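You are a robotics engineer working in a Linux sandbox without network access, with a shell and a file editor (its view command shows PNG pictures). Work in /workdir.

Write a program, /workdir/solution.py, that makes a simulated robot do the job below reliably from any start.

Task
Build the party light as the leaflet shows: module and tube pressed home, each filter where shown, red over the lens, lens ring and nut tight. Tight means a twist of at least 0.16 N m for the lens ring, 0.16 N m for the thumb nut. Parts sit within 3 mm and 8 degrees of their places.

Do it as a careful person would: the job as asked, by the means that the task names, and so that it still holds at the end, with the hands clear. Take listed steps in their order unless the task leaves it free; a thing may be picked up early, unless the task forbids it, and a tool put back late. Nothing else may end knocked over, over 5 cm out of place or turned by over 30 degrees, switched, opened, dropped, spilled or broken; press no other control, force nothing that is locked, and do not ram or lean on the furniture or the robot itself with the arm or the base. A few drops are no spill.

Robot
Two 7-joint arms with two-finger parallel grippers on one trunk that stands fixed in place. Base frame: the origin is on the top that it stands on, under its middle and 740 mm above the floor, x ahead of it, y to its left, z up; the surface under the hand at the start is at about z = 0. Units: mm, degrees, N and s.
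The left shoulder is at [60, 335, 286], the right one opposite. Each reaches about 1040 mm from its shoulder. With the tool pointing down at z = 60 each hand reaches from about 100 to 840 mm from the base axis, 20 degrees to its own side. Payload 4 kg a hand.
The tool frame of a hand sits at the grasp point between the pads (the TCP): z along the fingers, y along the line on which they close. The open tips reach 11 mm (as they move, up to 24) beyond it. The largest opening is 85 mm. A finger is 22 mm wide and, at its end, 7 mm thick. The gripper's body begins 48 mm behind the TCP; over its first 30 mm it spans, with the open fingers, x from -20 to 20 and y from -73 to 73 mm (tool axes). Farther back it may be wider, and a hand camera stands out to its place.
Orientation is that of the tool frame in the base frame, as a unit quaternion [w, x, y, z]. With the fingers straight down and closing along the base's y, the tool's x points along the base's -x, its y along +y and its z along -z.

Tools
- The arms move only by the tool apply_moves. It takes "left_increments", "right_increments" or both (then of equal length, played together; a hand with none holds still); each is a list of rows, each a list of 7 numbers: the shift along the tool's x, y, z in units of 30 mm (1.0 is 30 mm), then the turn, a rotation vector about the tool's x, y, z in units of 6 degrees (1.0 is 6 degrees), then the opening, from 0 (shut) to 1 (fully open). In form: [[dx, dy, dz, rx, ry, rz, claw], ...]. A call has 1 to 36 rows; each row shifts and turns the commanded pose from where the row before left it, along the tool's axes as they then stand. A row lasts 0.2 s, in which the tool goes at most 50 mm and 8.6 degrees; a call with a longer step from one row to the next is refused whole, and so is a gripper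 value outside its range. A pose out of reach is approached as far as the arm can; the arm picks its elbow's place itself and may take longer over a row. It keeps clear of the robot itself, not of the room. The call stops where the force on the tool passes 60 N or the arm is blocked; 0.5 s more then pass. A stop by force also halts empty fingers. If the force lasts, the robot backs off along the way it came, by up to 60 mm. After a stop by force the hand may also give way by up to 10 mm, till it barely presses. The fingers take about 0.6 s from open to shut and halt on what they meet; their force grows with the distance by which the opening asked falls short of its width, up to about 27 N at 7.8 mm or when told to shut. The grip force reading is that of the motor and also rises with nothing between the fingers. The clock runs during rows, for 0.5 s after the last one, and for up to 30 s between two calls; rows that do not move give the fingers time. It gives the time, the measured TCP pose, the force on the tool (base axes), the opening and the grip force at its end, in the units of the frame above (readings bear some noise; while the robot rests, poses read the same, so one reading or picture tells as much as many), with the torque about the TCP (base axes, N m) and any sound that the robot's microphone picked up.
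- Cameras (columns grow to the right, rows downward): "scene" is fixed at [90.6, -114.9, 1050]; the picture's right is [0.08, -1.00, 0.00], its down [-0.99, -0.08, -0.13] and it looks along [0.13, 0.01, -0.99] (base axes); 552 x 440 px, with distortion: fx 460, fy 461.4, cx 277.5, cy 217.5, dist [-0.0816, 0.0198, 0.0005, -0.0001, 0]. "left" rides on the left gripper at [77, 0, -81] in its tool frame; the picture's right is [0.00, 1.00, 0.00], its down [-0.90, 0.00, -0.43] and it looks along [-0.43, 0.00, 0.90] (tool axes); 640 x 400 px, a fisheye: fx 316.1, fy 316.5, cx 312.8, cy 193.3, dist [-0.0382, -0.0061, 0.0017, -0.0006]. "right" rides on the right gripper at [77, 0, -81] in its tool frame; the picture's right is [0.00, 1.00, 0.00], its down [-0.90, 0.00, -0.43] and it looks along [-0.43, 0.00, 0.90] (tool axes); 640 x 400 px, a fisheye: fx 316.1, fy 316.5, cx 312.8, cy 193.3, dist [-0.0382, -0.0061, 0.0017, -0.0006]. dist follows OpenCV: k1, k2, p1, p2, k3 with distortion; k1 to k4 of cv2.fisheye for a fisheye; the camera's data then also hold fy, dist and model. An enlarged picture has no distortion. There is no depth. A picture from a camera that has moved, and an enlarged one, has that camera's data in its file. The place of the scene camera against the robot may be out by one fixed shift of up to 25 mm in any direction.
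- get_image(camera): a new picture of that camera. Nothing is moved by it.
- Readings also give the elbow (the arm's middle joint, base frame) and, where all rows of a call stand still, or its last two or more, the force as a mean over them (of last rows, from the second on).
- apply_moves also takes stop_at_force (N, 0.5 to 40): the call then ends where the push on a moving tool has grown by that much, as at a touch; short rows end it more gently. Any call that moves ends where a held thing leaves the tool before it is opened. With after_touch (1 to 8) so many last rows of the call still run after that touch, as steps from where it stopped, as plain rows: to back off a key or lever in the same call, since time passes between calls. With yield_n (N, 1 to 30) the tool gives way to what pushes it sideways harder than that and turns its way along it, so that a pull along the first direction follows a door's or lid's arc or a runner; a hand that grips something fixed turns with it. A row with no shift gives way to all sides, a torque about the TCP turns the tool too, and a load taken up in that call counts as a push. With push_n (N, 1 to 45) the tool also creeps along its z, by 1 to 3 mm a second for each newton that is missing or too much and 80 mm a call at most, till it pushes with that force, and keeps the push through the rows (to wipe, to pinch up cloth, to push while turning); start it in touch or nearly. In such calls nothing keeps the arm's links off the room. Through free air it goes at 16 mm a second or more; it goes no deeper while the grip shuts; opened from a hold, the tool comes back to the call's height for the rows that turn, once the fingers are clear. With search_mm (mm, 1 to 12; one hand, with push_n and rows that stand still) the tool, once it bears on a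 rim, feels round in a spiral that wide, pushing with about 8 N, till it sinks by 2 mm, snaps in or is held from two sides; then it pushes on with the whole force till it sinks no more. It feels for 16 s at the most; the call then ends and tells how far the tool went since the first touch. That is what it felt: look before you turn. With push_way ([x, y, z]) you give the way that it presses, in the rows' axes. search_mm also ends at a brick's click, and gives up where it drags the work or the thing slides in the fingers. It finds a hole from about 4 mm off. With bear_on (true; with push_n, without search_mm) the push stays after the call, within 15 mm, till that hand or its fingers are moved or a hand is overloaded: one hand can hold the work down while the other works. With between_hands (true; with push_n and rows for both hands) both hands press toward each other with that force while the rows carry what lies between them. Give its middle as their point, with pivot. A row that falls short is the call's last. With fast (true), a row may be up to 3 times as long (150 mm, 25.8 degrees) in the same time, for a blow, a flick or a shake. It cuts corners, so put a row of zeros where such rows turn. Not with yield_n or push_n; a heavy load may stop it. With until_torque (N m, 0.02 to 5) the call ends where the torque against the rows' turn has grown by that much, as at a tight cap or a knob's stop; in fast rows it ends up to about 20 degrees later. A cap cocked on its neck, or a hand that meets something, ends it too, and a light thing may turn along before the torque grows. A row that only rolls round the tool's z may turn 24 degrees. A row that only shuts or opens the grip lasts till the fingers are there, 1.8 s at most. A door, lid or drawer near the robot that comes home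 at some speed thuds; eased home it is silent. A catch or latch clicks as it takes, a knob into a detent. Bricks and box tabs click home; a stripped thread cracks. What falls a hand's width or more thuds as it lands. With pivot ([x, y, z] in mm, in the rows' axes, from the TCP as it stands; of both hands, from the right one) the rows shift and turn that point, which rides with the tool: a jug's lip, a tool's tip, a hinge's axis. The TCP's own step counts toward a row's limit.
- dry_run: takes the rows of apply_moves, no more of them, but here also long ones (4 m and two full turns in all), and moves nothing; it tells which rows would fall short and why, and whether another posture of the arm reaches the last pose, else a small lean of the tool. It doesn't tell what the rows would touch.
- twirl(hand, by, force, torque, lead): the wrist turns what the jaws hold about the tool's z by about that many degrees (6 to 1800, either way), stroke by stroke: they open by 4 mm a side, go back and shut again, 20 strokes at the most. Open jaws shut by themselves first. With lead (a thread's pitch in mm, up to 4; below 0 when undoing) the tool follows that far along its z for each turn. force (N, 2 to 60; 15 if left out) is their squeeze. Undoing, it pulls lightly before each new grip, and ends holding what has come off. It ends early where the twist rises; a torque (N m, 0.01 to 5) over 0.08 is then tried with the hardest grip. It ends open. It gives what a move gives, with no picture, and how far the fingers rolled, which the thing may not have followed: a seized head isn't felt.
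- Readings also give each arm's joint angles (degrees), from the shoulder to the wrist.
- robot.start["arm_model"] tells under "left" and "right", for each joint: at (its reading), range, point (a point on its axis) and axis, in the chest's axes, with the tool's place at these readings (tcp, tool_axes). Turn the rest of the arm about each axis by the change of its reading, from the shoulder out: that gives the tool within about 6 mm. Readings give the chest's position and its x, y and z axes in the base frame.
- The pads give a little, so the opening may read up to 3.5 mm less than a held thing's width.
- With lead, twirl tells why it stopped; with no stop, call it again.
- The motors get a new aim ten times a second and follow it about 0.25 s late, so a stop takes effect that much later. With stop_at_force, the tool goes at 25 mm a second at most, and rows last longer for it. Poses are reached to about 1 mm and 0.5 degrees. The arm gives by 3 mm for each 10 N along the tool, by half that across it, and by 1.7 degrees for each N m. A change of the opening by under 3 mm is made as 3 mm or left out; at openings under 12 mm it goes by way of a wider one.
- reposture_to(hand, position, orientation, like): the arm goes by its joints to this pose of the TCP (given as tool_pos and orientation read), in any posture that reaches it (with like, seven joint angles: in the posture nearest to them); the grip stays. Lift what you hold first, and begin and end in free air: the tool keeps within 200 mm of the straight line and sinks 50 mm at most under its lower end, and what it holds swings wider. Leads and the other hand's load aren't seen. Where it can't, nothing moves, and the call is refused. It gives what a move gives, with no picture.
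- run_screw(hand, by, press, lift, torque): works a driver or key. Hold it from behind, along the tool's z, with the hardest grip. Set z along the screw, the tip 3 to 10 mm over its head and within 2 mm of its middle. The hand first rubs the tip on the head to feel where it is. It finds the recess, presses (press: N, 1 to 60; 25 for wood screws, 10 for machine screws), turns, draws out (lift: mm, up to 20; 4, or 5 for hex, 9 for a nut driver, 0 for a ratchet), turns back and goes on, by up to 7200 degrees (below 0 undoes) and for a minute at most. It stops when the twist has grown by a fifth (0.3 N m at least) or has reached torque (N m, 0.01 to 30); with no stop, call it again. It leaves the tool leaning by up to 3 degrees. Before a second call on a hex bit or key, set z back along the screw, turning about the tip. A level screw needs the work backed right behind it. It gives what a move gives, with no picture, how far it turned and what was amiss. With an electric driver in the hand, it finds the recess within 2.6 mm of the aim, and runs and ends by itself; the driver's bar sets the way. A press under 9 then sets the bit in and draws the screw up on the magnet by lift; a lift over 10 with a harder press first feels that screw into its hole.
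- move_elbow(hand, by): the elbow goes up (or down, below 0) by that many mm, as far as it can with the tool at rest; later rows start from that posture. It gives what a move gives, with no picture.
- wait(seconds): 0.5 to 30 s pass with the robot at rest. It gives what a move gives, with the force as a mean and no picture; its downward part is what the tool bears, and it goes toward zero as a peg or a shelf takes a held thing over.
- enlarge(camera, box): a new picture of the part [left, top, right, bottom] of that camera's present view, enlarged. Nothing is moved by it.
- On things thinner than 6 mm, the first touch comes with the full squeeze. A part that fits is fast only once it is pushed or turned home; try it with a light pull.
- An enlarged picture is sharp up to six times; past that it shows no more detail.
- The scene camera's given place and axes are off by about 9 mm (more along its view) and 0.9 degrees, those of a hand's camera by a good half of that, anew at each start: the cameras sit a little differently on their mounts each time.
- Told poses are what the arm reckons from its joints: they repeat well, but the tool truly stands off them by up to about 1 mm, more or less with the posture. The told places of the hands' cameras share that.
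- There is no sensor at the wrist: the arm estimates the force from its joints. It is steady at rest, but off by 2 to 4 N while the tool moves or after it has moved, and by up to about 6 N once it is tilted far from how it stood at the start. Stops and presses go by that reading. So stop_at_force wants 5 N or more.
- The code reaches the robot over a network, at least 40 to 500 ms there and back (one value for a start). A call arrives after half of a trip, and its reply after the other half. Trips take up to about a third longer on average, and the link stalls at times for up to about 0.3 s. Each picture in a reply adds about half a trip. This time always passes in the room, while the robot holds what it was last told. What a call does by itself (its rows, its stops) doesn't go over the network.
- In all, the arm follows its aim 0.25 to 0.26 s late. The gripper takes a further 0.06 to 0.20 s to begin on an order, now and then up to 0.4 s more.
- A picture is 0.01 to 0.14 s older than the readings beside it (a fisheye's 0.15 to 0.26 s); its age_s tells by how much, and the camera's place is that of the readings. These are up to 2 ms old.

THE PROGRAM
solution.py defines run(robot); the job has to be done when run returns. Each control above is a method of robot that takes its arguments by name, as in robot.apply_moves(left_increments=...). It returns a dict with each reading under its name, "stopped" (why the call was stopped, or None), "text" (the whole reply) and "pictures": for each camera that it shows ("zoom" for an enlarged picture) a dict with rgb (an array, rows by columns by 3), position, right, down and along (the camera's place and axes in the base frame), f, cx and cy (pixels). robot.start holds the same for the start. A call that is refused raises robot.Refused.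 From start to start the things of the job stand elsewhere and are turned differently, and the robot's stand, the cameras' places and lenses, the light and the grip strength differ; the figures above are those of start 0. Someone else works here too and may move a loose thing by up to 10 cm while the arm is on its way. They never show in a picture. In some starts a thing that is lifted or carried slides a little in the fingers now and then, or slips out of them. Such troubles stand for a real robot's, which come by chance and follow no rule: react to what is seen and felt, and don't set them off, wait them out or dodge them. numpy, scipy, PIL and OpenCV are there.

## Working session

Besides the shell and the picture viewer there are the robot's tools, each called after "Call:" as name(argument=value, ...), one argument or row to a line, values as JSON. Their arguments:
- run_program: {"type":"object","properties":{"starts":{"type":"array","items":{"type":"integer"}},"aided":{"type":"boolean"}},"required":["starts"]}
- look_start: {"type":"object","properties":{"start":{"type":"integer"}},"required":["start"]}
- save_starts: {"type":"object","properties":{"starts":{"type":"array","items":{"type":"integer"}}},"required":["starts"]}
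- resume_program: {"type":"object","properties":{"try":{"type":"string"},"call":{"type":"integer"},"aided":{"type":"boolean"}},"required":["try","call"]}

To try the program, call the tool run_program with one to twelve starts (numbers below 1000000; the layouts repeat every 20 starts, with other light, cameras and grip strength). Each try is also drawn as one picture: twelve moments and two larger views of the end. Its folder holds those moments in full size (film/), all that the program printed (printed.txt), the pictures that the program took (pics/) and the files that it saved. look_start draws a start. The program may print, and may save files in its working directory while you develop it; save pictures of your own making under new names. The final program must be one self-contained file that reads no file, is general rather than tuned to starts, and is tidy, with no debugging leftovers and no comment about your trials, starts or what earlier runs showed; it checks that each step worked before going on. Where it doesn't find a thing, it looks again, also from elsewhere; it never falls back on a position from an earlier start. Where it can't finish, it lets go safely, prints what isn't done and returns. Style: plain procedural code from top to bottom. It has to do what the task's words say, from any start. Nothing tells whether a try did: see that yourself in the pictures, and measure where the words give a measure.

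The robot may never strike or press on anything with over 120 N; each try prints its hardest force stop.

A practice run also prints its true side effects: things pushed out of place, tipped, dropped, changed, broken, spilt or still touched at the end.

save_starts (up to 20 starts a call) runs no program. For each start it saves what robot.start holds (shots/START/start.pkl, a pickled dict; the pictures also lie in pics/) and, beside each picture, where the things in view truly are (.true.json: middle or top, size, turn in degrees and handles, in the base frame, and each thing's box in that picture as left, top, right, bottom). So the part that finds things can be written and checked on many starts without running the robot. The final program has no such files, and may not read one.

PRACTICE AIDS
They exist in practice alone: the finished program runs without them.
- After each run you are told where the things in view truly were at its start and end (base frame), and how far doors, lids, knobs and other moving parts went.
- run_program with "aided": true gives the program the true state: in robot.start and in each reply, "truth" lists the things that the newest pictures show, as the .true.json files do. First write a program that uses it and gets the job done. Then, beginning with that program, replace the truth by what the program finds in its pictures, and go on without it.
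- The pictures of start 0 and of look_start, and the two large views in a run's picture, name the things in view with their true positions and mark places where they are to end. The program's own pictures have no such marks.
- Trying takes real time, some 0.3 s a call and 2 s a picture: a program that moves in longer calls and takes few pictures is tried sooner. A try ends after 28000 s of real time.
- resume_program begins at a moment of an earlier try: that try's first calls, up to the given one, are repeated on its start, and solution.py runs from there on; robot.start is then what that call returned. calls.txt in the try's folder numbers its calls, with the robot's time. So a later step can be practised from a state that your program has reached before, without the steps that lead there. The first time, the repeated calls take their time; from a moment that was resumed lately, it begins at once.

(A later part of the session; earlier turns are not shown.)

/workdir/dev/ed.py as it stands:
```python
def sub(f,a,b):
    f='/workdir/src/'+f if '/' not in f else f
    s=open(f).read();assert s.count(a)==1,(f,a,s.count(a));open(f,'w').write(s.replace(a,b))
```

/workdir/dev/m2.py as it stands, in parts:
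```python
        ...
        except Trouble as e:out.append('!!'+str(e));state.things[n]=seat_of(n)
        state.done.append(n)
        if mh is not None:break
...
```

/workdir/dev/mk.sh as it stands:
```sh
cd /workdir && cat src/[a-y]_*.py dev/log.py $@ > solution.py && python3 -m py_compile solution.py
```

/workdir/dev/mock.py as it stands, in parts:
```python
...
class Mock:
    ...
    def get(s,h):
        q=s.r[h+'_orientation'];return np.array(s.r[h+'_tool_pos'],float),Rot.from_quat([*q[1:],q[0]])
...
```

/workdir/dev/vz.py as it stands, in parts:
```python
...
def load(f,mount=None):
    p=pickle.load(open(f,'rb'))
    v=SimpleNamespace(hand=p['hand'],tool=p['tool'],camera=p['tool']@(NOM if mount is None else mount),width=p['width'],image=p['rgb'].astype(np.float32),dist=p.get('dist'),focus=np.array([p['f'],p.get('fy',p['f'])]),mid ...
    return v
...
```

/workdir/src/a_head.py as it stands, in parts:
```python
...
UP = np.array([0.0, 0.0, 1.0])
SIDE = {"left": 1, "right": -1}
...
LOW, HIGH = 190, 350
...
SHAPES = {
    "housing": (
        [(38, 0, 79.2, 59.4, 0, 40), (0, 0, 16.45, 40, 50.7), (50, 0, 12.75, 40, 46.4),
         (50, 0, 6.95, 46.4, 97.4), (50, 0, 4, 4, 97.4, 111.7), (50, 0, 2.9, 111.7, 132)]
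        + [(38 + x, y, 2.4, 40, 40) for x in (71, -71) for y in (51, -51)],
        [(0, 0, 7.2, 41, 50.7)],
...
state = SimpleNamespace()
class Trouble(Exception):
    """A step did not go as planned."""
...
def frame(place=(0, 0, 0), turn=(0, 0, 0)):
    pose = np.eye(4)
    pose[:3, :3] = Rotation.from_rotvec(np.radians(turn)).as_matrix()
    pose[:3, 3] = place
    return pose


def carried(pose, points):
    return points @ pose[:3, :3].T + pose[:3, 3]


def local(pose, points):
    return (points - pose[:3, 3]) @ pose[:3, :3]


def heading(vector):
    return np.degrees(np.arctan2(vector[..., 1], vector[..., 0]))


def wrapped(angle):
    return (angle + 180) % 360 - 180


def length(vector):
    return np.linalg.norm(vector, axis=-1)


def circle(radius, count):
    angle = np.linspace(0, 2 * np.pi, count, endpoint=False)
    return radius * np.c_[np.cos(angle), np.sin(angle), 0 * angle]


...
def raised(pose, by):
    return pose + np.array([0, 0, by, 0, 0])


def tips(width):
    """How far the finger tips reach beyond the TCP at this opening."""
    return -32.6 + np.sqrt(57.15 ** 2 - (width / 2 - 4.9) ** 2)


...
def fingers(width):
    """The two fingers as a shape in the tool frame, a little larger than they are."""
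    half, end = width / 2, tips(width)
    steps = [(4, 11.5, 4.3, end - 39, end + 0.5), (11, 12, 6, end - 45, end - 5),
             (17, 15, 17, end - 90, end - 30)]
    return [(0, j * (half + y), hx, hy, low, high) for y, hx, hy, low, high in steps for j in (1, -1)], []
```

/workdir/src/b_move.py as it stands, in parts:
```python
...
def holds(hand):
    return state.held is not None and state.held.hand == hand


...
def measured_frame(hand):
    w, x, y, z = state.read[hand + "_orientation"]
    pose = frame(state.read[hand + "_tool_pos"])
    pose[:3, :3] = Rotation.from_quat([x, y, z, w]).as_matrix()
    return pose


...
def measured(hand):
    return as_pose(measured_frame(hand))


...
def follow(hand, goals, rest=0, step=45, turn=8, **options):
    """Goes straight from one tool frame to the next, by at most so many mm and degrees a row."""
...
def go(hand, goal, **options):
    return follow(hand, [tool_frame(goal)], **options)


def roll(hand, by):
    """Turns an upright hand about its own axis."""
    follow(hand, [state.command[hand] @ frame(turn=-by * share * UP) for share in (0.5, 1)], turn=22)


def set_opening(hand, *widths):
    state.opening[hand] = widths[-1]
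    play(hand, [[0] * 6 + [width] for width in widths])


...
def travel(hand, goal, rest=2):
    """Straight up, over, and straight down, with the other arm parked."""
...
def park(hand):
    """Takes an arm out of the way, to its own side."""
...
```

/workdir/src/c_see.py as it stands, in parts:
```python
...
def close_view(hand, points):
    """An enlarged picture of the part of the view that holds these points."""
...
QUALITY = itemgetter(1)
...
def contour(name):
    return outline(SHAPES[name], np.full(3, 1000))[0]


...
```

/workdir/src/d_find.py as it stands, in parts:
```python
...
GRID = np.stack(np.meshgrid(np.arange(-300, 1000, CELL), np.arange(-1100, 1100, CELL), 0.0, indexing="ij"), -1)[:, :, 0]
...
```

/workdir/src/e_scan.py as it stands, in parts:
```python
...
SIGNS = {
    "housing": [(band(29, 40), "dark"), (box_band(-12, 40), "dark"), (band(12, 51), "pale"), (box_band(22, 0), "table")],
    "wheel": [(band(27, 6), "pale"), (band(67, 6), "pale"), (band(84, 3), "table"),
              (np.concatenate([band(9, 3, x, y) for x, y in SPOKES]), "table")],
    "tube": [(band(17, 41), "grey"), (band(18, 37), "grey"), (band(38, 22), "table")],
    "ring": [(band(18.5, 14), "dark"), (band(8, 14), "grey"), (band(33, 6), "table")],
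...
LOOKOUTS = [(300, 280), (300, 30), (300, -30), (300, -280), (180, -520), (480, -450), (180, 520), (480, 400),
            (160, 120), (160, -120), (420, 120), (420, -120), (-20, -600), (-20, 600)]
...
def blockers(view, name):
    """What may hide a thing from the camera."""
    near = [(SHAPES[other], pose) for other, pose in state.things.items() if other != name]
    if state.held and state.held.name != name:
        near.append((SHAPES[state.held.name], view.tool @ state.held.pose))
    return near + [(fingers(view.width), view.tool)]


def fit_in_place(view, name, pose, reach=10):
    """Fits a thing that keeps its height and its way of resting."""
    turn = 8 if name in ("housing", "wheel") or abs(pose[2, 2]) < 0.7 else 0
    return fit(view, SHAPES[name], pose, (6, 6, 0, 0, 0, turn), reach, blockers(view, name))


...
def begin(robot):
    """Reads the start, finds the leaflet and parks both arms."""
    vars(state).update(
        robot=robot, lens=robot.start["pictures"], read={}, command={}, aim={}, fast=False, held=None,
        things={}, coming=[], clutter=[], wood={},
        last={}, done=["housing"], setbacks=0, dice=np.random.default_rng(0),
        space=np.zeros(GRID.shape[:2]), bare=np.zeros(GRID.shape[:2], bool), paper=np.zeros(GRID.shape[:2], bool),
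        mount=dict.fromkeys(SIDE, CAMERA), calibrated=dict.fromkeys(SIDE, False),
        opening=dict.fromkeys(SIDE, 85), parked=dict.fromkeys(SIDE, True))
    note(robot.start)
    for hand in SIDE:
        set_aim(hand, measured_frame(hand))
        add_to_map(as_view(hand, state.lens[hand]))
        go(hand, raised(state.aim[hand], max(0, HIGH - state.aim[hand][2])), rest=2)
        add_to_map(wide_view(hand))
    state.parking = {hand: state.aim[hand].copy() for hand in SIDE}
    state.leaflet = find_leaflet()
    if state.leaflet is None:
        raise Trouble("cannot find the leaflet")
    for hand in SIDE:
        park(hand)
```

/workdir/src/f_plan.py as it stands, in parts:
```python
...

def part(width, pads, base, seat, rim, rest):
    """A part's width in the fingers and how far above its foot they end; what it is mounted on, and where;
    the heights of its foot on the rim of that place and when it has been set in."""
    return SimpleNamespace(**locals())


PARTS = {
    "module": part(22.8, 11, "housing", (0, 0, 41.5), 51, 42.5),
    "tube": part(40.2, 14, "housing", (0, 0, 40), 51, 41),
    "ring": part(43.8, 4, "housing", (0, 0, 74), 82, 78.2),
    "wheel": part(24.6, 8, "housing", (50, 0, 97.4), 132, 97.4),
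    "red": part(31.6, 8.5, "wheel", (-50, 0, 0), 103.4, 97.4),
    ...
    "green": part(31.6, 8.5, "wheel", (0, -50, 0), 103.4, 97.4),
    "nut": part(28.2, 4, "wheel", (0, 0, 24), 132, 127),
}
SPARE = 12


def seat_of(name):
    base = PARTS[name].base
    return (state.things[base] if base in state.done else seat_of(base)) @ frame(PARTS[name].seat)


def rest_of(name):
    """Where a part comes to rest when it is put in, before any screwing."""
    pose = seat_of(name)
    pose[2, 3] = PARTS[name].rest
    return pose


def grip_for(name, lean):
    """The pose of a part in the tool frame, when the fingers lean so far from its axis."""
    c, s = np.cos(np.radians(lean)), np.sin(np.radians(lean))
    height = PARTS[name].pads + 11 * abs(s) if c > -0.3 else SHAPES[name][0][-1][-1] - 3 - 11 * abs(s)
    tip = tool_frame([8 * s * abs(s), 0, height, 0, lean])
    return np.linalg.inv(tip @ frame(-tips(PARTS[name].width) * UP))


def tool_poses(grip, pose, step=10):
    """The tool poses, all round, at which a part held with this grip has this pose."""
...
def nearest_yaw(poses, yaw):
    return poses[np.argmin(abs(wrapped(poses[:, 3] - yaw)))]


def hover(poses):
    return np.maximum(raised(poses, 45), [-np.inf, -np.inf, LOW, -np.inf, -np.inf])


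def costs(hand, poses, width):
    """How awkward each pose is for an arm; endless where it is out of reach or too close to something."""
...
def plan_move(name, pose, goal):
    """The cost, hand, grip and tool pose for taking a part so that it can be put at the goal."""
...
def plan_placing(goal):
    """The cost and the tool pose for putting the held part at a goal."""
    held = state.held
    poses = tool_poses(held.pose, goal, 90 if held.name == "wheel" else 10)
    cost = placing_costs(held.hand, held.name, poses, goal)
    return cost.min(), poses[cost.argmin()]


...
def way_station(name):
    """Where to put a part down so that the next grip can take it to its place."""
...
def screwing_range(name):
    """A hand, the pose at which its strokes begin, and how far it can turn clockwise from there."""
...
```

```bash
cd /workdir; cp src/g_act.py old/g_act_029.py; cat > src/g_act.py <<'EOF'


# ---------------------------------------------------------------- handling parts

def look(hand, name, pose):
    return close_view(hand, carried(pose, 1.15 * contour(name)))


def find(name):
    """Looks for a thing from above where it last was, and then from farther and farther away."""
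    last = state.last[name][:2, 3]
    survey([name], [last, *sorted(LOOKOUTS, key=lambda spot: length(spot - last))])


def lose(name, pose, why):
    state.things.pop(name, None)
    state.last[name] = pose
    return Trouble(f"the {name} {why}")


def is_held(hand, name):
    return abs(state.read[hand + "_width"] - PARTS[name].width) < 3.5


def lower(hand, pose, above):
    """Comes down to a pose, feeling its way over the last so many mm."""
    go(hand, raised(pose, above), step=25)
    if go(hand, pose, rest=1, step=5, stop_at_force=8):
        raise Trouble("something is in the fingers' way")


def withdraw(hand, name):
    """Opens the fingers round a part and draws them up."""
    set_opening(hand, PARTS[name].width + SPARE - 3)
    go(hand, hover(state.aim[hand]), rest=2, step=15)


def pick(name, hand, grip, pose):
    """Measures a part from just above, grips it and lifts it."""
    width, believed = PARTS[name].width, state.things[name]
    set_opening(hand, width + SPARE)
    travel(hand, raised(pose, 70))
    seen, quality = fit_in_place(look(hand, name, believed), name, believed)
    if quality < 0.55:
        raise lose(name, believed, "is not where it was")
    state.things[name] = seen
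    planned, pose = pose, nearest_yaw(tool_poses(grip, seen), pose[3])
    if length(pose[:3] - planned[:3]) > 8:
        raise Trouble(f"the {name} has moved")
    pitch = np.radians(pose[4])
    pose[2] = max(pose[2], 2 + tips(width) * np.cos(pitch) + 11 * abs(np.sin(pitch)))
    state.last[name] = state.things.pop(name)
    lower(hand, pose, 50)
    set_opening(hand, 0)
    if not is_held(hand, name):
        raise Trouble(f"the {name} was missed")
    state.held = SimpleNamespace(name=name, hand=hand, pose=np.linalg.inv(measured_frame(hand)) @ seen)
    state.held.pose[1, 3] = 0
    go(hand, hover(pose), step=20)


def measure_grip():
    """Finds how the part sits in the fingers."""
    held = state.held
    if not is_held(held.hand, held.name):
        raise Trouble(f"the {held.name} has left the fingers")
    view = look(held.hand, held.name, measured_frame(held.hand) @ held.pose)
    shape, pose, axes = SHAPES[held.name], view.tool @ held.pose, view.tool[:3, :3]
    spin, hidden = 3 if held.name == "wheel" else 0, [(fingers(view.width), view.tool)]
    pose, quality = fit(view, shape, pose, (2, 0.5, 0, 0, 2, spin), 4, hidden, axes)
    slid, better = fit(view, shape, pose, (5, 0.5, 5, 0, 10, spin), 12, hidden, axes)
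    if better > quality + 0.1:
        pose, quality = slid, better
    if quality < 0.4:
        raise Trouble(f"cannot see how the {held.name} is held")
    held.pose = np.linalg.inv(view.tool) @ pose


def measure_base(hand, name):
    """Measures the housing or the mounted wheel, and moves what is mounted on it along."""
    believed = state.things[name]
    pose, quality = fit_in_place(look(hand, name, believed), name, believed, reach=6)
    if quality < 0.45:
        raise Trouble(f"the {name} is not where it was")
    for other in state.mounted[state.mounted.index(name):]:
        state.things[other] = pose @ np.linalg.inv(believed) @ state.things[other]


def carry_to(goal):
    """Brings the held part over a goal."""
    cost, pose = plan_placing(goal)
    if cost == np.inf:
        raise Trouble(f"cannot put the {state.held.name} there with this grip")
    travel(state.held.hand, hover(pose), rest=3)
    measure_grip()


def pose_for(goal):
    """The tool pose, near the present one, that puts the held part at a goal."""
    return nearest_yaw(tool_poses(state.held.pose, goal), state.aim[state.held.hand][3])


def foot_height():
    return (measured_frame(state.held.hand) @ state.held.pose)[2, 3]


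def release(pose):
    hand, name = state.held.hand, state.held.name
    state.held, state.things[name] = None, pose
    withdraw(hand, name)


def put_down():
    """Sets the held part on a free spot of the table."""
    hand, station = state.held.hand, way_station(state.held.name)
    state.space[length((GRID - station[:3, 3])[..., :2]) < 50] = 0
    carry_to(station)
    pose = pose_for(station)
    go(hand, hover(pose))
    lower(hand, raised(pose, 8), 32)
    go(hand, raised(pose, -1), step=1.5, stop_at_force=6)
    release(station)


def take(name, direct=True):
    """Picks a part up for its place or, where one grip will not do, for another spot on the table."""
    if name not in state.things:
        find(name)
    cost, *plan = plan_move(name, state.things[name], rest_of(name))
    if cost == np.inf or not direct:
        cost, *plan = plan_move(name, state.things[name], way_station(name))
    pick(name, *plan)


def shift(name):
    if not state.held:
        take(name, direct=False)
    put_down()


# ---------------------------------------------------------------- fitting parts

def seat(name):
    """Lowers the held part into its place; where it meets the rim, tries a little to each side."""
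    hand, spec, pose = state.held.hand, PARTS[name], pose_for(rest_of(name))
    go(hand, hover(pose))
    lower(hand, raised(pose, spec.rim - spec.rest + 4), 25)
    for count, offset in enumerate([np.zeros(3), *circle(1.1, 6), *circle(2.2, 9)]):
        attempt = pose + [*offset, (0, 2, -2)[count % 3] * (name == "wheel"), 0]
        go(hand, raised(attempt, state.aim[hand][2] - pose[2]), rest=1)
        go(hand, raised(attempt, -1.5), rest=1, step=1.5, stop_at_force=6)
        if not is_held(hand, name):
            raise Trouble(f"the {name} has left the fingers")
        L('   seat', name, count, 'foot %.1f' % foot_height(), state.read[hand + '_wrist_force'], state.read[hand + '_tool_pos'], attempt)
        if foot_height() < spec.rest + min(4.5, (spec.rim - spec.rest) / 2):
            return
        go(hand, raised(state.aim[hand], 5))
    raise Trouble(f"the {name} does not go in")


def check(hand, name, goal):
    """Looks whether a part that has been let go sits where it should."""
    view = look(hand, name, goal)
    hidden, spin = blockers(view, name), 3 if name == "wheel" else 0
    pose, quality = max((fit(view, SHAPES[name], frame(z * UP) @ goal, (1, 1, 2, 0, 0, spin), 3, hidden)
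                         for z in (0, 3, 6, 9)), key=QUALITY)
    L('   check', name, local(goal, pose[:3, 3]), 'q %.2f' % quality)
    if quality < 0.45:
        raise Trouble(f"the {name} is not at its place")
    if length(pose[:3, 3] - goal[:3, 3]) > 3:
        raise Trouble(f"the {name} is not home")
    state.things[name] = goal


def press(hand):
    """Pushes down step by step, giving way sideways, until a snap is heard or the push is high; then eases off."""
    idle = np.array(state.read[hand + "_wrist_force"])
    for _ in range(9):
        push = state.read[hand + "_wrist_force"] - idle
        L('   press', push, state.read[hand + '_tool_pos'], state.aim[hand])
        if state.fast or push[2] > 32:
            break
        go(hand, state.aim[hand] + [*0.35 * push[:2], -2.5, 0, 0])
    go(hand, np.r_[measured(hand)[:3], state.aim[hand][3:]], step=6)


def go_over(name, opening):
    """Brings an upright hand over a mounted part. Gives the hand, its pose round the part and how far it can turn."""
    hand, start, sweep = screwing_range(name)
    set_opening(hand, opening)
    travel(hand, hover(start), rest=3)
    measure_base(hand, PARTS[name].base)
    return hand, nearest_yaw(tool_poses(grip_for(name, 0), seat_of(name) @ frame(1 * UP)), start[3]), sweep


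def press_on_top(name):
    """Presses a part home with the finger tips."""
    opening = PARTS[name].width - 10
    hand, pose, _ = go_over(name, opening)
    pose[2] = PARTS[name].rest + SHAPES[name][0][-1][-1] + tips(opening)
    lower(hand, raised(pose, 2), 20)
    press(hand)
    state.opening[hand] += 4
    go(hand, hover(pose), step=15)
    if not state.fast:
        raise lose(name, rest_of(name), "does not snap in")


def press_under_ring():
    """Presses a tube that has come loose home again, with a leaning grip below the ring."""
    options = [(cost - 2 * lean, hand, lean, pose[3]) for hand in SIDE for lean in (50, 60)
               for poses in [tool_poses(grip_for("tube", lean, 2.5), rest_of("tube"))]
               for cost, pose in zip(costs(hand, poses, PARTS["tube"].width + SPARE), poses)]
    cost, hand, lean, yaw = min(options)
    if cost == np.inf:
        raise Trouble("cannot reach the loose tube")
    grip = grip_for("tube", lean, 2.5)
    set_opening(hand, PARTS["tube"].width + SPARE)
    travel(hand, hover(nearest_yaw(tool_poses(grip, rest_of("tube")), yaw)), rest=3)
    measure_base(hand, "housing")
    lower(hand, nearest_yaw(tool_poses(grip, rest_of("tube")), yaw), 45)
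    shut_gently(hand, "tube")
    press(hand)
    withdraw(hand, "tube")
    if not state.fast:
        raise Trouble("the tube does not snap in")


def mount(name):
    """Gets a part into a grip that suits its place, and puts it there."""
    if name in PUSH_FITS and state.fast and not state.held:
        return
    if state.held and state.setbacks % 3 == 2:
        put_down()
    for _ in range(3):
        if not state.held:
            take(name)
        if plan_placing(rest_of(name))[0] < np.inf:
            break
        put_down()
    else:
        raise Trouble(f"found no grip for the {name}")
    hand = state.held.hand
    carry_to(rest_of(name))
    measure_base(hand, PARTS[name].base)
    seat(name)
    if name in PUSH_FITS:
        press(hand)
    release(rest_of(name))
    if name not in PUSH_FITS:
        check(hand, name, rest_of(name))
    elif not state.fast:
        press_on_top(name)


# ---------------------------------------------------------------- turning parts

def twist(hand):
    return state.read[hand + "_moment"][2]


def centre(hand):
    """Moves the aim to where the part holds the hand, along the line on which the fingers close."""
    off = local(state.command[hand], measured_frame(hand)[:3, 3])[1]
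    return (0, off, 0)


def shut_gently(hand, name):
    """Shuts the fingers on a mounted part by stages, so that the hand has time to give way."""
    width = PARTS[name].width
    set_opening(hand, width + 2, width - 1, width - 4, 0)
    if not is_held(hand, name):
        raise Trouble(f"the {name} was missed")


def tighten(name):
    """Turns a part clockwise, stroke by stroke, until the twist has stayed high for several readings.

    A first stroke with open fingers tells what the twist reads with no load, and a grip before
    and after it centres the hand.
    """
    if name == "ring" and not state.fast:
        press_under_ring()
    loose = PARTS[name].width + 8
    hand, start, sweep = go_over(name, loose)
    lower(hand, start, 25)
    shut_gently(hand, name)
    L('   grip', state.read[hand + '_tool_pos'], state.aim[hand], state.read[hand + '_wrist_force'])
    shift = centre(hand)
    set_opening(hand, loose)
    idle, stroke = [], min(sweep, 88)
    for count in range(8):
        roll(hand, -stroke / 8, shift if count == 0 else (0, 0, 0))
        idle.append(twist(hand))
    L('   idle', np.array(idle) * 100)
    evidence, turned = 0, 0
    while turned < PARTS[name].turns:
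        shut_gently(hand, name)
        L('   grip', state.read[hand + '_tool_pos'], state.aim[hand], state.read[hand + '_wrist_force'])
        down = 2
        while stroke < sweep and evidence < 0.55 and (state.fast or name == "nut"):
            step = min(15 if evidence > 0.05 else 44, sweep - stroke)
            roll(hand, -step, np.add(centre(hand), (0, 0, down)))
            stroke, turned, down = stroke + step, turned + step, 0
            evidence = max(0, evidence + min(twist(hand) - np.mean(idle) - 0.09, 0.22))
            L('   twist', turned, '%.2f S %.2f' % (twist(hand) - np.mean(idle), evidence), state.read[hand + '_wrist_force'], state.read[hand + '_tool_pos'], state.aim[hand], state.read[hand + '_width'])
        set_opening(hand, loose)
        if name == "ring" and not state.fast:
            raise Trouble("the tube has come loose")
        if evidence >= 0.55:
            go(hand, hover(state.aim[hand]), rest=2, step=15)
            return check(hand, name, seat_of(name))
        roll(hand, stroke, (0, 0, down - 2))
        stroke = 0
    raise Trouble(f"the {name} does not get tight")


def align(name):
    """Turns the wheel within its play until the red filter is over the lens."""
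    hand, start, _ = go_over(name, PARTS[name].width + 8)
    for _ in range(3):
        measure_base(hand, name)
        off = wrapped(heading(state.things[name][:3, 0]) - heading(state.things["housing"][:3, 0]))
        L('   align', off)
        if abs(off) < 1.8:
            return
        lower(hand, start, 25)
        shut_gently(hand, name)
        roll(hand, -off, centre(hand))
        withdraw(hand, name)
        for other in state.mounted[state.mounted.index(name):]:
            state.things[other] = seat_of(other)
    raise Trouble("the wheel stays askew")


# ---------------------------------------------------------------- the job

def back_off():
    """After a setback: opens fingers that hold nothing, and lifts the hands."""
    if state.held and not is_held(state.held.hand, state.held.name):
        state.last[state.held.name], state.held = measured_frame(state.held.hand), None
    for hand in SIDE:
        if not holds(hand) and state.opening[hand] == 0:
            set_opening(hand, min(85, max(30, state.read[hand + "_width"] + 10)))
        if state.aim[hand][2] < LOW + 20:
            go(hand, hover(state.aim[hand]), step=15)


def persist(action, name):
    """Tries a step again after each setback, a limited number of times."""
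    for state.setbacks in range(7):
        try:
            if state.setbacks:
                back_off()
            return action(name)
        except (Trouble, state.robot.Refused) as trouble:
            print(f"Setback: {trouble}")
    raise Trouble(f"gave up on the {name}")


def run(robot):
    try:
        begin(robot)
        survey(list(SIGNS), LOOKOUTS, least=3)
        for name in PARTS:
            if name in PUSH_FITS:
                state.fast = False
            if name == "wheel":
                for other in filter(gets_shut_in, list(PARTS)[4:]):
                    persist(shift, other)
            if name == "nut":
                persist(align, "wheel")
            persist(mount, name)
            state.mounted.append(name)
            if PARTS[name].turns:
                persist(tighten, name)
            state.done.append(name)
    except Trouble as trouble:
        print(f"{trouble}. Not done: {', '.join(name for name in PARTS if name not in state.done)}")
    for hand in SIDE:
        if not state.parked[hand]:
            park(hand)
    print("done", state.done)
EOF
cat > /tmp/e.py <<'EOF'
exec(open('/workdir/dev/ed.py').read())
sub('f_plan.py','''def part(width, pads, base, seat, rim, rest):
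    """A part's width in the fingers and how far above its foot they end; what it is mounted on, and where;
    the heights of its foot on the rim of that place and when it has been set in."""''','''def part(width, pads, base, seat, rim, rest, turns=0):
    """A part's width in the fingers and how far above its foot they end; what it is mounted on, and where;
    the heights of its foot on the rim of that place and when it has been set in; the most its thread can take."""''')
sub('f_plan.py','82, 78.2),','82, 78.2, 1700),')
sub('f_plan.py','132, 127),','132, 127, 3200),')
sub('f_plan.py','SPARE = 12\n','PUSH_FITS = ("module", "tube")\nSPARE = 12\n')
sub('f_plan.py','if base in state.done else','if base in state.mounted else')
sub('f_plan.py','def grip_for(name, lean):','def grip_for(name, lean, pads=None):')
sub('f_plan.py','height = PARTS[name].pads + 11','height = (pads or PARTS[name].pads) + 11')
sub('e_scan.py','done=["housing"],','mounted=["housing"], done=[],')
sub('b_move.py','''def roll(hand, by):
    """Turns an upright hand about its own axis."""
    follow(hand, [state.command[hand] @ frame(turn=-by * share * UP) for share in (0.5, 1)], turn=22)''','''def roll(hand, by, shift):
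    """Shifts an upright hand a little along its own axes, and then turns it about the vertical."""
    shares = np.linspace(0, 1, int(abs(by) // 170) + 2)
    follow(hand, [state.command[hand] @ frame(shift, -by * share * UP) for share in shares], turn=22.5)''')
EOF
python3 /tmp/e.py
cat > dev/log.py <<'EOF'


import pickle as _pk, time as _time, os as _os
np.set_printoptions(precision=1, suppress=True, linewidth=200)
_N=[0];_CALLS=[0]
_as_view=as_view
def as_view(hand,picture):
    v=_as_view(hand,picture);v.id=None
    if picture is not state.lens[hand]:
        _N[0]+=1;v.id=_N[0]
        ok,png=cv2.imencode('.png',picture['rgb'])
        _pk.dump(dict(png=png,view={k:x for k,x in vars(v).items() if k!='image'},things=dict(state.things),held=state.held and vars(state.held).copy(),leaflet=getattr(state,'leaflet',None),wood=dict(state.wood),truth=state.read.get('truth')),open(f'v{v.id:03d}.pkl','wb'))
    return v
_LONG=dict(housing='party light housing',wheel='filter wheel',tube='lens tube',ring='lens ring',nut='thumb nut',module='led module',red='red filter',green='green filter',blue='blue filter',yellow='yellow filter')
_LOG=open('log.txt','w')
def L(*a):print(f"{getattr(state,'read',{}).get('time',0):6.1f}",*a,file=_LOG,flush=True)
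_FF=open('fits.pkl','wb');_TOP=['']
_fit=fit
def fit(view,shape,pose,freedom,reach,blockers=(),axes=None):
    P,q=_fit(view,shape,pose,freedom,reach,blockers,axes)
    _FF.write(_pk.dumps(dict(id=view.id,shape=shape,pose=pose,freedom=freedom,reach=reach,blockers=blockers,axes=axes,out=P,q=q)));_FF.flush()
    n=[k for k in SHAPES if SHAPES[k] is shape]
    if n and _TOP[-1]!='check' and (q>.4 or view.dist is None and _TOP[-1]!='scan'):L('  fit',view.id,n[0] if len(n)==1 else 'filter',P[:3,3],'moved',(P-pose)[:3,3],Rotation.from_matrix(P[:3,:3]@pose[:3,:3].T).as_rotvec(degrees=True),'q %.2f'%q)
    return P,q
_note=note
def note(reply):
    r=_note(reply)
    x=[l[:110] for l in reply['text'].splitlines() if l.startswith('heard') or 'out of reach' in l]+([reply['stopped'][:110]] if reply.get('stopped') else [])
    if x:L('   !',x)
    return r
def _trace(name):
    f=globals()[name]
    def g(*a,**k):
        L(name,*[x for x in a if isinstance(x,(str,int,float)) or (isinstance(x,np.ndarray) and x.ndim==1)])
        _TOP.append(name)
        try:return f(*a,**k)
        except Trouble as e:
            if not hasattr(e,'seen'):L(name,'TROUBLE',e);e.seen=1
            raise
        finally:_TOP.pop()
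    g.__name__=name
    globals()[name]=g
for _n in 'travel scan survey park pick mount put_down seat tighten shift release check find measure_base back_off press_on_top press_under_ring align'.split():
    if _n in globals():_trace(_n)

def _tr(n):
    t=[t for t in (state.read.get('truth') or []) if t['name']==_LONG[n]]
    return t and (t[0]['centre'],t[0]['yaw'],t[0]['tilt'],t[0]['foot_top_z'])
_look=look
def look(hand,name,pose):
    v=_look(hand,name,pose)
    if state.read.get('truth'):L('  truth',name,_tr(name))
    return v
class _Robot:
    def __init__(s,r):s._r=r;s.start=r.start;s.Refused=r.Refused
    def __getattr__(s,n):
        f=getattr(s._r,n)
        def g(**k):
            try:x=f(**k)
            except s.Refused as e:L('   REFUSED',n,str(e)[:100]);raise
            _CALLS[0]+=1
            return x
        return g
_RESUME=None;_LIMIT=1500;_SETBACKS=4
def _load():
    d=_pk.load(open(_RESUME,'rb'));r=state.robot
    vars(state).update(d['state']);state.robot=r;_CALLS[0]=d['calls'];_N[0]=d['n'];return d['step']
_persist=persist;_SKIP=[None]
def persist(action,name):
    if _SKIP[0]:
        if _SKIP[0]!=(action.__name__,name):return
        _load();_SKIP[0]=None
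    d={k:x for k,x in vars(state).items() if k!='robot'}
    _pk.dump(dict(state=d,calls=_CALLS[0],n=_N[0],step=(action.__name__,name)),open(f's_{action.__name__}_{name}.pkl','wb'))
    L('STEP',action.__name__,name,'call',_CALLS[0])
    return _persist(action,name)
_back_off=back_off
def back_off():
    if state.setbacks>=_SETBACKS or state.read['time']>_LIMIT:print('ABORT',state.done);raise SystemExit
    _back_off()
_begin=begin;_survey=survey
def begin(robot):
    if not _RESUME:return _begin(_Robot(robot))
    state.robot=_Robot(robot);_SKIP[0]=_load()
def survey(*a,**k):
    if not _SKIP[0]:_survey(*a,**k)
_run=run
def run(robot):
    try:_run(robot)
    except SystemExit:pass
EOF
sh dev/mk.sh; sed -i 's/state.done.append(n)/state.mounted.append(n)/' dev/m2.py; cat dev/vz.py | head -30
```

```text
import sys,pickle,glob,os,time
for f in sorted(glob.glob('/workdir/src/[a-y]_*.py')):exec(compile(open(f).read(),f,'exec'))
np.set_printoptions(precision=2,suppress=True,linewidth=200)
NOM=frame((77,0,-81),(0,-25.5,0))@frame(turn=(0,0,90))
def load(f,mount=None):
    p=pickle.load(open(f,'rb'))
    v=SimpleNamespace(hand=p['hand'],tool=p['tool'],camera=p['tool']@(NOM if mount is None else mount),width=p['width'],image=p['rgb'].astype(np.float32),dist=p.get('dist'),focus=np.array([p['f'],p.get('fy',p['f'])]),middle=np.array([p['cx'],p['cy']]),raw=p,file=f)
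    return v
def draw(v,shape,pose,blockers=(),im=None,text=''):
    if im is None:im=v.image[...,::-1].astype(np.uint8).copy()
    P,W=visible_edges(v,shape,pose,blockers)
    if len(P):
        px,n=edge_normals(v,pose,P,W);sl=max(1.5,.4*pixels_per_mm(v,pose[:3,3]))
        o,s=edge_offsets(cv2.GaussianBlur(v.image,(0,0),1),px,n,sl)
        for p,a,b in zip(px,o,s):cv2.circle(im,tuple((p*16).astype(int).tolist()),18,(0,255,0) if abs(a)<sl and b>.05 else (255,0,255),-1,cv2.LINE_AA,4)
    cv2.putText(im,text,(4,im.shape[0]-8),0,.7,(255,255,0),2)
    return im
def sheet(ims,cols,size,out='/workdir/pics/a.png'):
    ims=[cv2.resize(i,(size,size*i.shape[0]//i.shape[1]),interpolation=cv2.INTER_AREA) for i in ims];H=max(i.shape[0] for i in ims)
    M=np.zeros((H*((len(ims)+cols-1)//cols),size*cols,3),np.uint8)
    for k,i in enumerate(ims):M[k//cols*H:k//cols*H+i.shape[0],k%cols*size:(k%cols+1)*size]=i
    cv2.imwrite(out,M)
LONG=dict(housing='party light housing',wheel='filter wheel',tube='lens tube',ring='lens ring',nut='thumb nut',module='led module',red='red filter',green='green filter',blue='blue filter',yellow='yellow filter')
def true_pose(T,n):
    t=T[LONG[n]];P=frame((*t['centre'][:2],0),(0,0,t['yaw']))
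    if n=='housing':P=P@frame((-38,0,0))
    if n=='module':P=P@frame((0,0,11.5),(0,90,0))@frame((0,0,-14))
    return P
def lv(run,i,restore=True):
    f=glob.glob(f'/workdir/runs/{run}*')[-1] if '_' not in str(run) else f'/workdir/runs/{run}'
```

```bash
cd /workdir; cat > /tmp/e.py <<'EOF'
exec(open('/workdir/dev/ed.py').read())
sub('g_act.py','raise lose(name, rest_of(name), "does not snap in")','raise Trouble(f"the {name} does not snap in")')
sub('g_act.py','''def centre(hand):
    """Moves the aim to where the part holds the hand, along the line on which the fingers close."""
    off = local(state.command[hand], measured_frame(hand)[:3, 3])[1]
    return (0, off, 0)
''','''def give_way(hand, down=0):
    """The shift from the aim to where a gripped part holds the hand, along the line on which the fingers close."""
    return 0, local(state.command[hand], measured_frame(hand)[:3, 3])[1], down
''')
sub('g_act.py','shift = centre(hand)\n','offset = give_way(hand)\n')
sub('g_act.py','shift if count == 0','offset if count == 0')
sub('g_act.py','np.add(centre(hand), (0, 0, down))','give_way(hand, down)')
sub('g_act.py','''        set_opening(hand, loose)
        if name == "ring"''','''        offset = give_way(hand, down - 2)
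        set_opening(hand, loose)
        if name == "ring"''')
sub('g_act.py','roll(hand, stroke, (0, 0, down - 2))','roll(hand, stroke, offset)')
sub('g_act.py','roll(hand, -off, centre(hand))','roll(hand, -off, give_way(hand))')
EOF
python3 /tmp/e.py; sh dev/mk.sh; time python3 dev/m2.py 0 5 10 16 2>&1 | tail
```

```text
0 mod[r0 -110>371,-124]:r-35(-6) tub:l0(-86) rin:r0(-109) lsw120 whe:l20(-58) red:l0(-100) yel:l0(-99) blu:l0(-100) gre:l0(-94) nut:r0(-109) lsw280 3
5 mod[l0 -107>460,-42]:r-35(-5) tub:r0(-86) rin:r0(-110) lsw120 whe:l0(-93) red:l-10(-71) yel:l0(-100) blu:l0(-100) gre:r0(-100) nut:r0(-110) lsw280 2
10 mod[r-10 -86>371,-244]:r45(49) tub:l-10(-56) rin:l0(-110) lsw120 whe:r10(-55) red:l20(-67) yel:r-30(3) blu:l0(-89) gre:l0(-100) nut:l0(-110) lsw280 3
16 mod:l-25(-6) tub:r0(-69) rin:r-20(-31) rsw120 whe:r0(-93) red:r10(-69) yel:r0(-100) blu:r0(-100) gre:r0(-95) nut:r10(-74) rsw280 1
real	0m19.605s
user	0m19.343s
sys	0m0.265s
```

Call:
run_program(
  starts=[0,2,4,7,8,9],
  aided=true,
)

```text
start 0: the program ran to its end; ended at 958 s after 522 calls; force stops 0; side effects: none; picture: runs/036_start0/film.png
truly, at the start (base frame, mm): party light housing middle [391.0, 34.0, 66.0], turned 23.0 degrees; filter wheel middle [290.0, -392.0, 12.0], turned -15.0 degrees; red filter middle [177.0, -236.0, 9.0], turned 15.0 degrees; green filter middle [378.0, -256.0, 9.0], turned 138.0 degrees; blue filter middle [243.0, -230.0, 9.0], turned -136.0 degrees; yellow filter middle [203.0, -60.0, 9.0], turned 16.0 degrees; led module middle [142.0, 150.0, 12.0], turned 93.0 degrees; lens tube middle [282.0, -141.0, 21.0], turned -79.0 degrees; lens ring middle [276.0, 205.0, 8.0], turned 2.0 degrees; thumb nut middle [321.0, 270.0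, 8.0], turned -73.0 degrees; leaflet middle [611.0, -153.0, 133.0], turned -90.0 degrees; pitch knob middle [405.0, -500.0, 9.0], turned -90.0 degrees; volume knob middle [435.0, -540.0, 9.0], turned -90.0 degrees; lamp holder block middle [245.0, 70.0, 8.0], turned -90.0 degrees; idler wheel middle [440.0, -600.0, 8.0], turned -90.0 degrees; platter middle [303.0, -585.0, 20.0], turned -90.0 degrees
truly, at the end (base frame, mm): party light housing middle [391.0, 34.0, 66.0], turned 22.0 degrees; filter wheel middle [402.0, 39.0, 109.0], turned -158.0 degrees; red filter middle [356.0, 20.0, 106.0], turned -143.0 degrees; green filter middle [421.0, -8.0, 106.0], turned 70.0 degrees; blue filter middle [449.0, 58.0, 106.0], turned -114.0 degrees; yellow filter middle [383.0, 85.0, 106.0], turned 118.0 degrees; led module middle [356.0, 20.0, 55.0], turned 144.0 degrees; lens tube middle [356.0, 19.0, 61.0], turned -85.0 degrees; lens ring middle [356.0, 19.0, 82.0], turned -15.0 degrees; thumb nut middle [402.0, 39.0, 129.0], turned 121.0 degrees; platter middle [303.0, -585.0, 20.0], turned -90.0 degrees
Setback: the module does not go in
done ['module', 'tube', 'ring', 'wheel', 'red', 'yellow', 'blue', 'green', 'nut']

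start 2: the program ran to its end; ended at 459 s after 279 calls; force stops 0; side effects: light led is still touched; picture: runs/036_start2/film.png
truly, at the start (base frame, mm): party light housing middle [343.0, 38.0, 66.0], turned -17.0 degrees; filter wheel middle [419.0, -200.0, 12.0], turned 178.0 degrees; red filter middle [474.0, -89.0, 9.0], turned -119.0 degrees; green filter middle [364.0, 233.0, 9.0], turned -106.0 degrees; blue filter middle [150.0, -318.0, 9.0], turned -30.0 degrees; yellow filter middle [159.0, -139.0, 9.0], turned 6.0 degrees; led module middle [399.0, 298.0, 12.0], turned -87.0 degrees; lens tube middle [286.0, -92.0, 21.0], turned -71.0 degrees; lens ring middle [204.0, 88.0, 8.0], turned 78.0 degrees; thumb nut middle [210.0, -41.0, 8.0], turned -14.0 degrees; leaflet middle [609.0, 20.0, 133.0], turned -90.0 degrees; lamp holder block middle [245.0, 170.0, 8.0], turned -90.0 degrees
truly, at the end (base frame, mm): party light housing middle [343.0, 38.0, 66.0], turned -17.0 degrees; filter wheel middle [419.0, -200.0, 12.0], turned 178.0 degrees; red filter middle [474.0, -89.0, 9.0], turned -119.0 degrees; green filter middle [364.0, 233.0, 9.0], turned -106.0 degrees; blue filter middle [150.0, -318.0, 9.0], turned -30.0 degrees; yellow filter middle [159.0, -139.0, 9.0], turned 6.0 degrees; led module middle [308.0, 47.0, 70.0], turned 172.0 degrees; lens ring middle [204.0, 88.0, 8.0], turned 78.0 degrees; lamp holder block middle [249.0, 164.0, 8.0], turned -84.0 degrees; leaflet middle [609.0, 20.0, 133.0], turned -90.0 degrees; turntable plinth middle [320.0, -740.0, 29.0], turned -90.0 degrees; platter middle [303.0, -485.0, 20.0], turned -90.0 degrees; pitch knob middle [405.0, -400.0, 9.0], turned -90.0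 degrees
Setback: the module does not go in
Setback: the module does not go in
Setback: the module was missed
Setback: the module does not go in
ABORT []

start 4: the program ran to its end; ended at 820 s after 508 calls; force stops 0; side effects: none; picture: runs/036_start4/film.png
truly, at the start (base frame, mm): party light housing middle [238.0, 9.0, 66.0], turned -153.0 degrees; filter wheel middle [410.0, -170.0, 12.0], turned -89.0 degrees; red filter middle [393.0, -294.0, 9.0], turned 122.0 degrees; green filter middle [268.0, 336.0, 9.0], turned 112.0 degrees; blue filter middle [92.0, -184.0, 9.0], turned 167.0 degrees; yellow filter middle [209.0, -225.0, 9.0], turned -99.0 degrees; led module middle [271.0, 245.0, 12.0], turned -84.0 degrees; lens tube middle [332.0, 253.0, 21.0], turned 7.0 degrees; lens ring middle [426.0, 31.0, 8.0], turned -78.0 degrees; thumb nut middle [454.0, -45.0, 8.0], turned -26.0 degrees; leaflet middle [604.0, 63.0, 133.0], turned -88.0 degrees; pitch knob middle [405.0, -400.0, 9.0], turned -90.0 degrees; lamp holder block middle [245.0, 170.0, 8.0], turned -90.0 degrees; volume knob middle [435.0, -440.0, 9.0], turned -90.0 degrees; idler wheel middle [440.0, -500.0, 8.0], turned -90.0 degrees; platter middle [303.0, -485.0, 20.0], turned -90.0 degrees
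truly, at the end (base frame, mm): party light housing middle [248.0, 11.0, 66.0], turned -170.0 degrees; filter wheel middle [236.0, 9.0, 109.0], turned -172.0 degrees; red filter middle [286.0, 16.0, 106.0], turned 129.0 degrees; green filter middle [229.0, 58.0, 106.0], turned 170.0 degrees; blue filter middle [187.0, 2.0, 106.0], turned -5.0 degrees; yellow filter middle [244.0, -40.0, 106.0], turned 179.0 degrees; led module middle [285.0, 18.0, 55.0], turned -50.0 degrees; lens tube middle [285.0, 18.0, 61.0], turned -28.0 degrees; lens ring middle [285.0, 18.0, 82.0], turned 97.0 degrees; thumb nut middle [236.0, 9.0, 129.0], turned -46.0 degrees; lamp holder block middle [245.0, 170.0, 8.0], turned -90.0 degrees; leaflet middle [604.0, 63.0, 133.0], turned -88.0 degrees
Setback: the wheel stays askew
Setback: the right arm stopped: stopped in row 2 (right hand): the held thing left the tool; the commanded pose is now the measured one
Setback: the wheel is not where it was
Setback: the wheel is not where it was
Setback: the wheel is not where it was
ABORT ['module', 'tube', 'ring', 'wheel', 'red', 'yellow', 'blue', 'green']

start 7: the program ran to its end; ended at 632 s after 426 calls; force stops 0; side effects: none; picture: runs/036_start7/film.png
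truly, at the start (base frame, mm): party light housing middle [268.0, -124.0, 66.0], turned 173.0 degrees; filter wheel middle [269.0, -292.0, 12.0], turned -174.0 degrees; red filter middle [109.0, -179.0, 9.0], turned 155.0 degrees; green filter middle [417.0, -108.0, 9.0], turned 158.0 degrees; blue filter middle [294.0, 47.0, 9.0], turned -80.0 degrees; yellow filter middle [25.0, -161.0, 9.0], turned 132.0 degrees; led module middle [401.0, 203.0, 12.0], turned -60.0 degrees; lens tube middle [330.0, 306.0, 21.0], turned -112.0 degrees; lens ring middle [211.0, 22.0, 8.0], turned -95.0 degrees; thumb nut middle [275.0, 234.0, 8.0], turned -126.0 degrees; leaflet middle [565.0, 48.0, 133.0], turned -90.0 degrees; lamp holder block middle [195.0, 170.0, 8.0], turned -90.0 degrees; pitch knob middle [355.0, -400.0, 9.0], turned -90.0 degrees; volume knob middle [385.0, -440.0, 9.0], turned -90.0 degrees
truly, at the end (base frame, mm): party light housing middle [269.0, -124.0, 66.0], turned 173.0 degrees; filter wheel middle [269.0, -292.0, 12.0], turned -174.0 degrees; red filter middle [109.0, -179.0, 9.0], turned 155.0 degrees; green filter middle [417.0, -108.0, 9.0], turned 158.0 degrees; blue filter middle [294.0, 47.0, 9.0], turned -80.0 degrees; yellow filter middle [25.0, -161.0, 9.0], turned 132.0 degrees; led module middle [306.0, -129.0, 55.0], turned 12.0 degrees; lens tube middle [443.0, 283.0, 21.0], turned 23.0 degrees; lens ring middle [211.0, 22.0, 8.0], turned -95.0 degrees; thumb nut middle [275.0, 234.0, 8.0], turned -126.0 degrees; platter middle [253.0, -485.0, 20.0], turned -90.0 degrees
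Setback: the left arm stopped: stopped in row 6 (left hand): the held thing left the tool; the commanded pose is now the measured one
Setback: the module does not go in
Setback: the left arm stopped: stopped in row 5 (left hand): the held thing left the tool; the commanded pose is now the measured one
Setback: the left arm stopped: stopped (left hand): the held thing left the tool; the commanded pose is now the measured one
Setback: cannot find the tube
Setback: cannot find the tube
ABORT ['module']

start 8: the program ran to its end; ended at 1016 s after 524 calls; force stops 0; side effects: none; picture: runs/036_start8/film.png
truly, at the start (base frame, mm): party light housing middle [285.0, -77.0, 66.0], turned 14.0 degrees; filter wheel middle [375.0, -393.0, 12.0], turned -89.0 degrees; red filter middle [149.0, -302.0, 9.0], turned 136.0 degrees; green filter middle [266.0, 119.0, 9.0], turned -119.0 degrees; blue filter middle [131.0, -29.0, 9.0], turned 116.0 degrees; yellow filter middle [218.0, -227.0, 9.0], turned 60.0 degrees; led module middle [121.0, 36.0, 12.0], turned -145.0 degrees; lens tube middle [120.0, -159.0, 21.0], turned -42.0 degrees; lens ring middle [262.0, 185.0, 8.0], turned 101.0 degrees; thumb nut middle [207.0, 142.0, 8.0], turned -87.0 degrees; leaflet middle [553.0, -59.0, 133.0], turned -95.0 degrees; pitch knob middle [355.0, -500.0, 9.0], turned -90.0 degrees; volume knob middle [385.0, -540.0, 9.0], turned -90.0 degrees; idler wheel middle [390.0, -600.0, 8.0], turned -90.0 degrees; lamp holder block middle [195.0, 70.0, 8.0], turned -90.0 degrees; platter middle [253.0, -585.0, 20.0], turned -90.0 degrees
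truly, at the end (base frame, mm): party light housing middle [285.0, -77.0, 66.0], turned 12.0 degrees; filter wheel middle [297.0, -75.0, 109.0], turned 106.0 degrees; red filter middle [249.0, -89.0, 106.0], turned -47.0 degrees; green filter middle [310.0, -123.0, 106.0], turned 166.0 degrees; blue filter middle [345.0, -62.0, 106.0], turned -18.0 degrees; yellow filter middle [283.0, -27.0, 106.0], turned -42.0 degrees; led module middle [248.0, -85.0, 55.0], turned 95.0 degrees; lens tube middle [248.0, -85.0, 61.0], turned 107.0 degrees; lens ring middle [248.0, -85.0, 82.0], turned 100.0 degrees; thumb nut middle [297.0, -75.0, 129.0], turned 105.0 degrees; platter middle [253.0, -585.0, 20.0], turned -90.0 degrees; turntable plinth middle [270.0, -840.0, 29.0], turned -90.0 degrees
Setback: the yellow was missed
done ['module', 'tube', 'ring', 'wheel', 'red', 'yellow', 'blue', 'green', 'nut']

start 9: the program ran to its end; ended at 278 s after 134 calls; force stops 0; side effects: light tube is still touched; picture: runs/036_start9/film.png
truly, at the start (base frame, mm): party light housing middle [230.0, -15.0, 66.0], turned -94.0 degrees; filter wheel middle [346.0, -285.0, 12.0], turned -81.0 degrees; red filter middle [150.0, -274.0, 9.0], turned 25.0 degrees; green filter middle [396.0, 34.0, 9.0], turned -62.0 degrees; blue filter middle [184.0, -206.0, 9.0], turned 103.0 degrees; yellow filter middle [161.0, -403.0, 9.0], turned -84.0 degrees; led module middle [304.0, 217.0, 12.0], turned 10.0 degrees; lens tube middle [364.0, -33.0, 21.0], turned -135.0 degrees; lens ring middle [54.0, 138.0, 8.0], turned 4.0 degrees; thumb nut middle [250.0, 207.0, 8.0], turned -17.0 degrees; leaflet middle [553.0, -73.0, 133.0], turned -90.0 degrees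; lamp holder block middle [195.0, 120.0, 8.0], turned -90.0 degrees; pitch knob middle [355.0, -450.0, 9.0], turned -90.0 degrees; volume knob middle [385.0, -490.0, 9.0], turned -90.0 degrees; platter middle [253.0, -535.0, 20.0], turned -90.0 degrees; idler wheel middle [390.0, -550.0, 8.0], turned -90.0 degrees
truly, at the end (base frame, mm): party light housing middle [234.0, -99.0, 66.0], turned -53.0 degrees; filter wheel middle [346.0, -285.0, 12.0], turned -81.0 degrees; red filter middle [150.0, -274.0, 9.0], turned 25.0 degrees; green filter middle [396.0, 34.0, 9.0], turned -62.0 degrees; blue filter middle [184.0, -206.0, 9.0], turned 103.0 degrees; yellow filter middle [161.0, -403.0, 9.0], turned -84.0 degrees; led module middle [211.0, -68.0, 55.0], turned 19.0 degrees; lens tube middle [232.0, 22.0, 174.0], turned 171.0 degrees; lens ring middle [54.0, 138.0, 8.0], turned 4.0 degrees; thumb nut middle [250.0, 207.0, 8.0], turned -17.0 degrees; lamp holder block middle [195.0, 120.0, 8.0], turned -90.0 degrees; leaflet middle [553.0, -73.0, 133.0], turned -90.0 degrees
Setback: the housing is not where it was
Setback: the housing is not where it was
Setback: the housing is not where it was
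Setback: the housing is not where it was
ABORT ['module']
```

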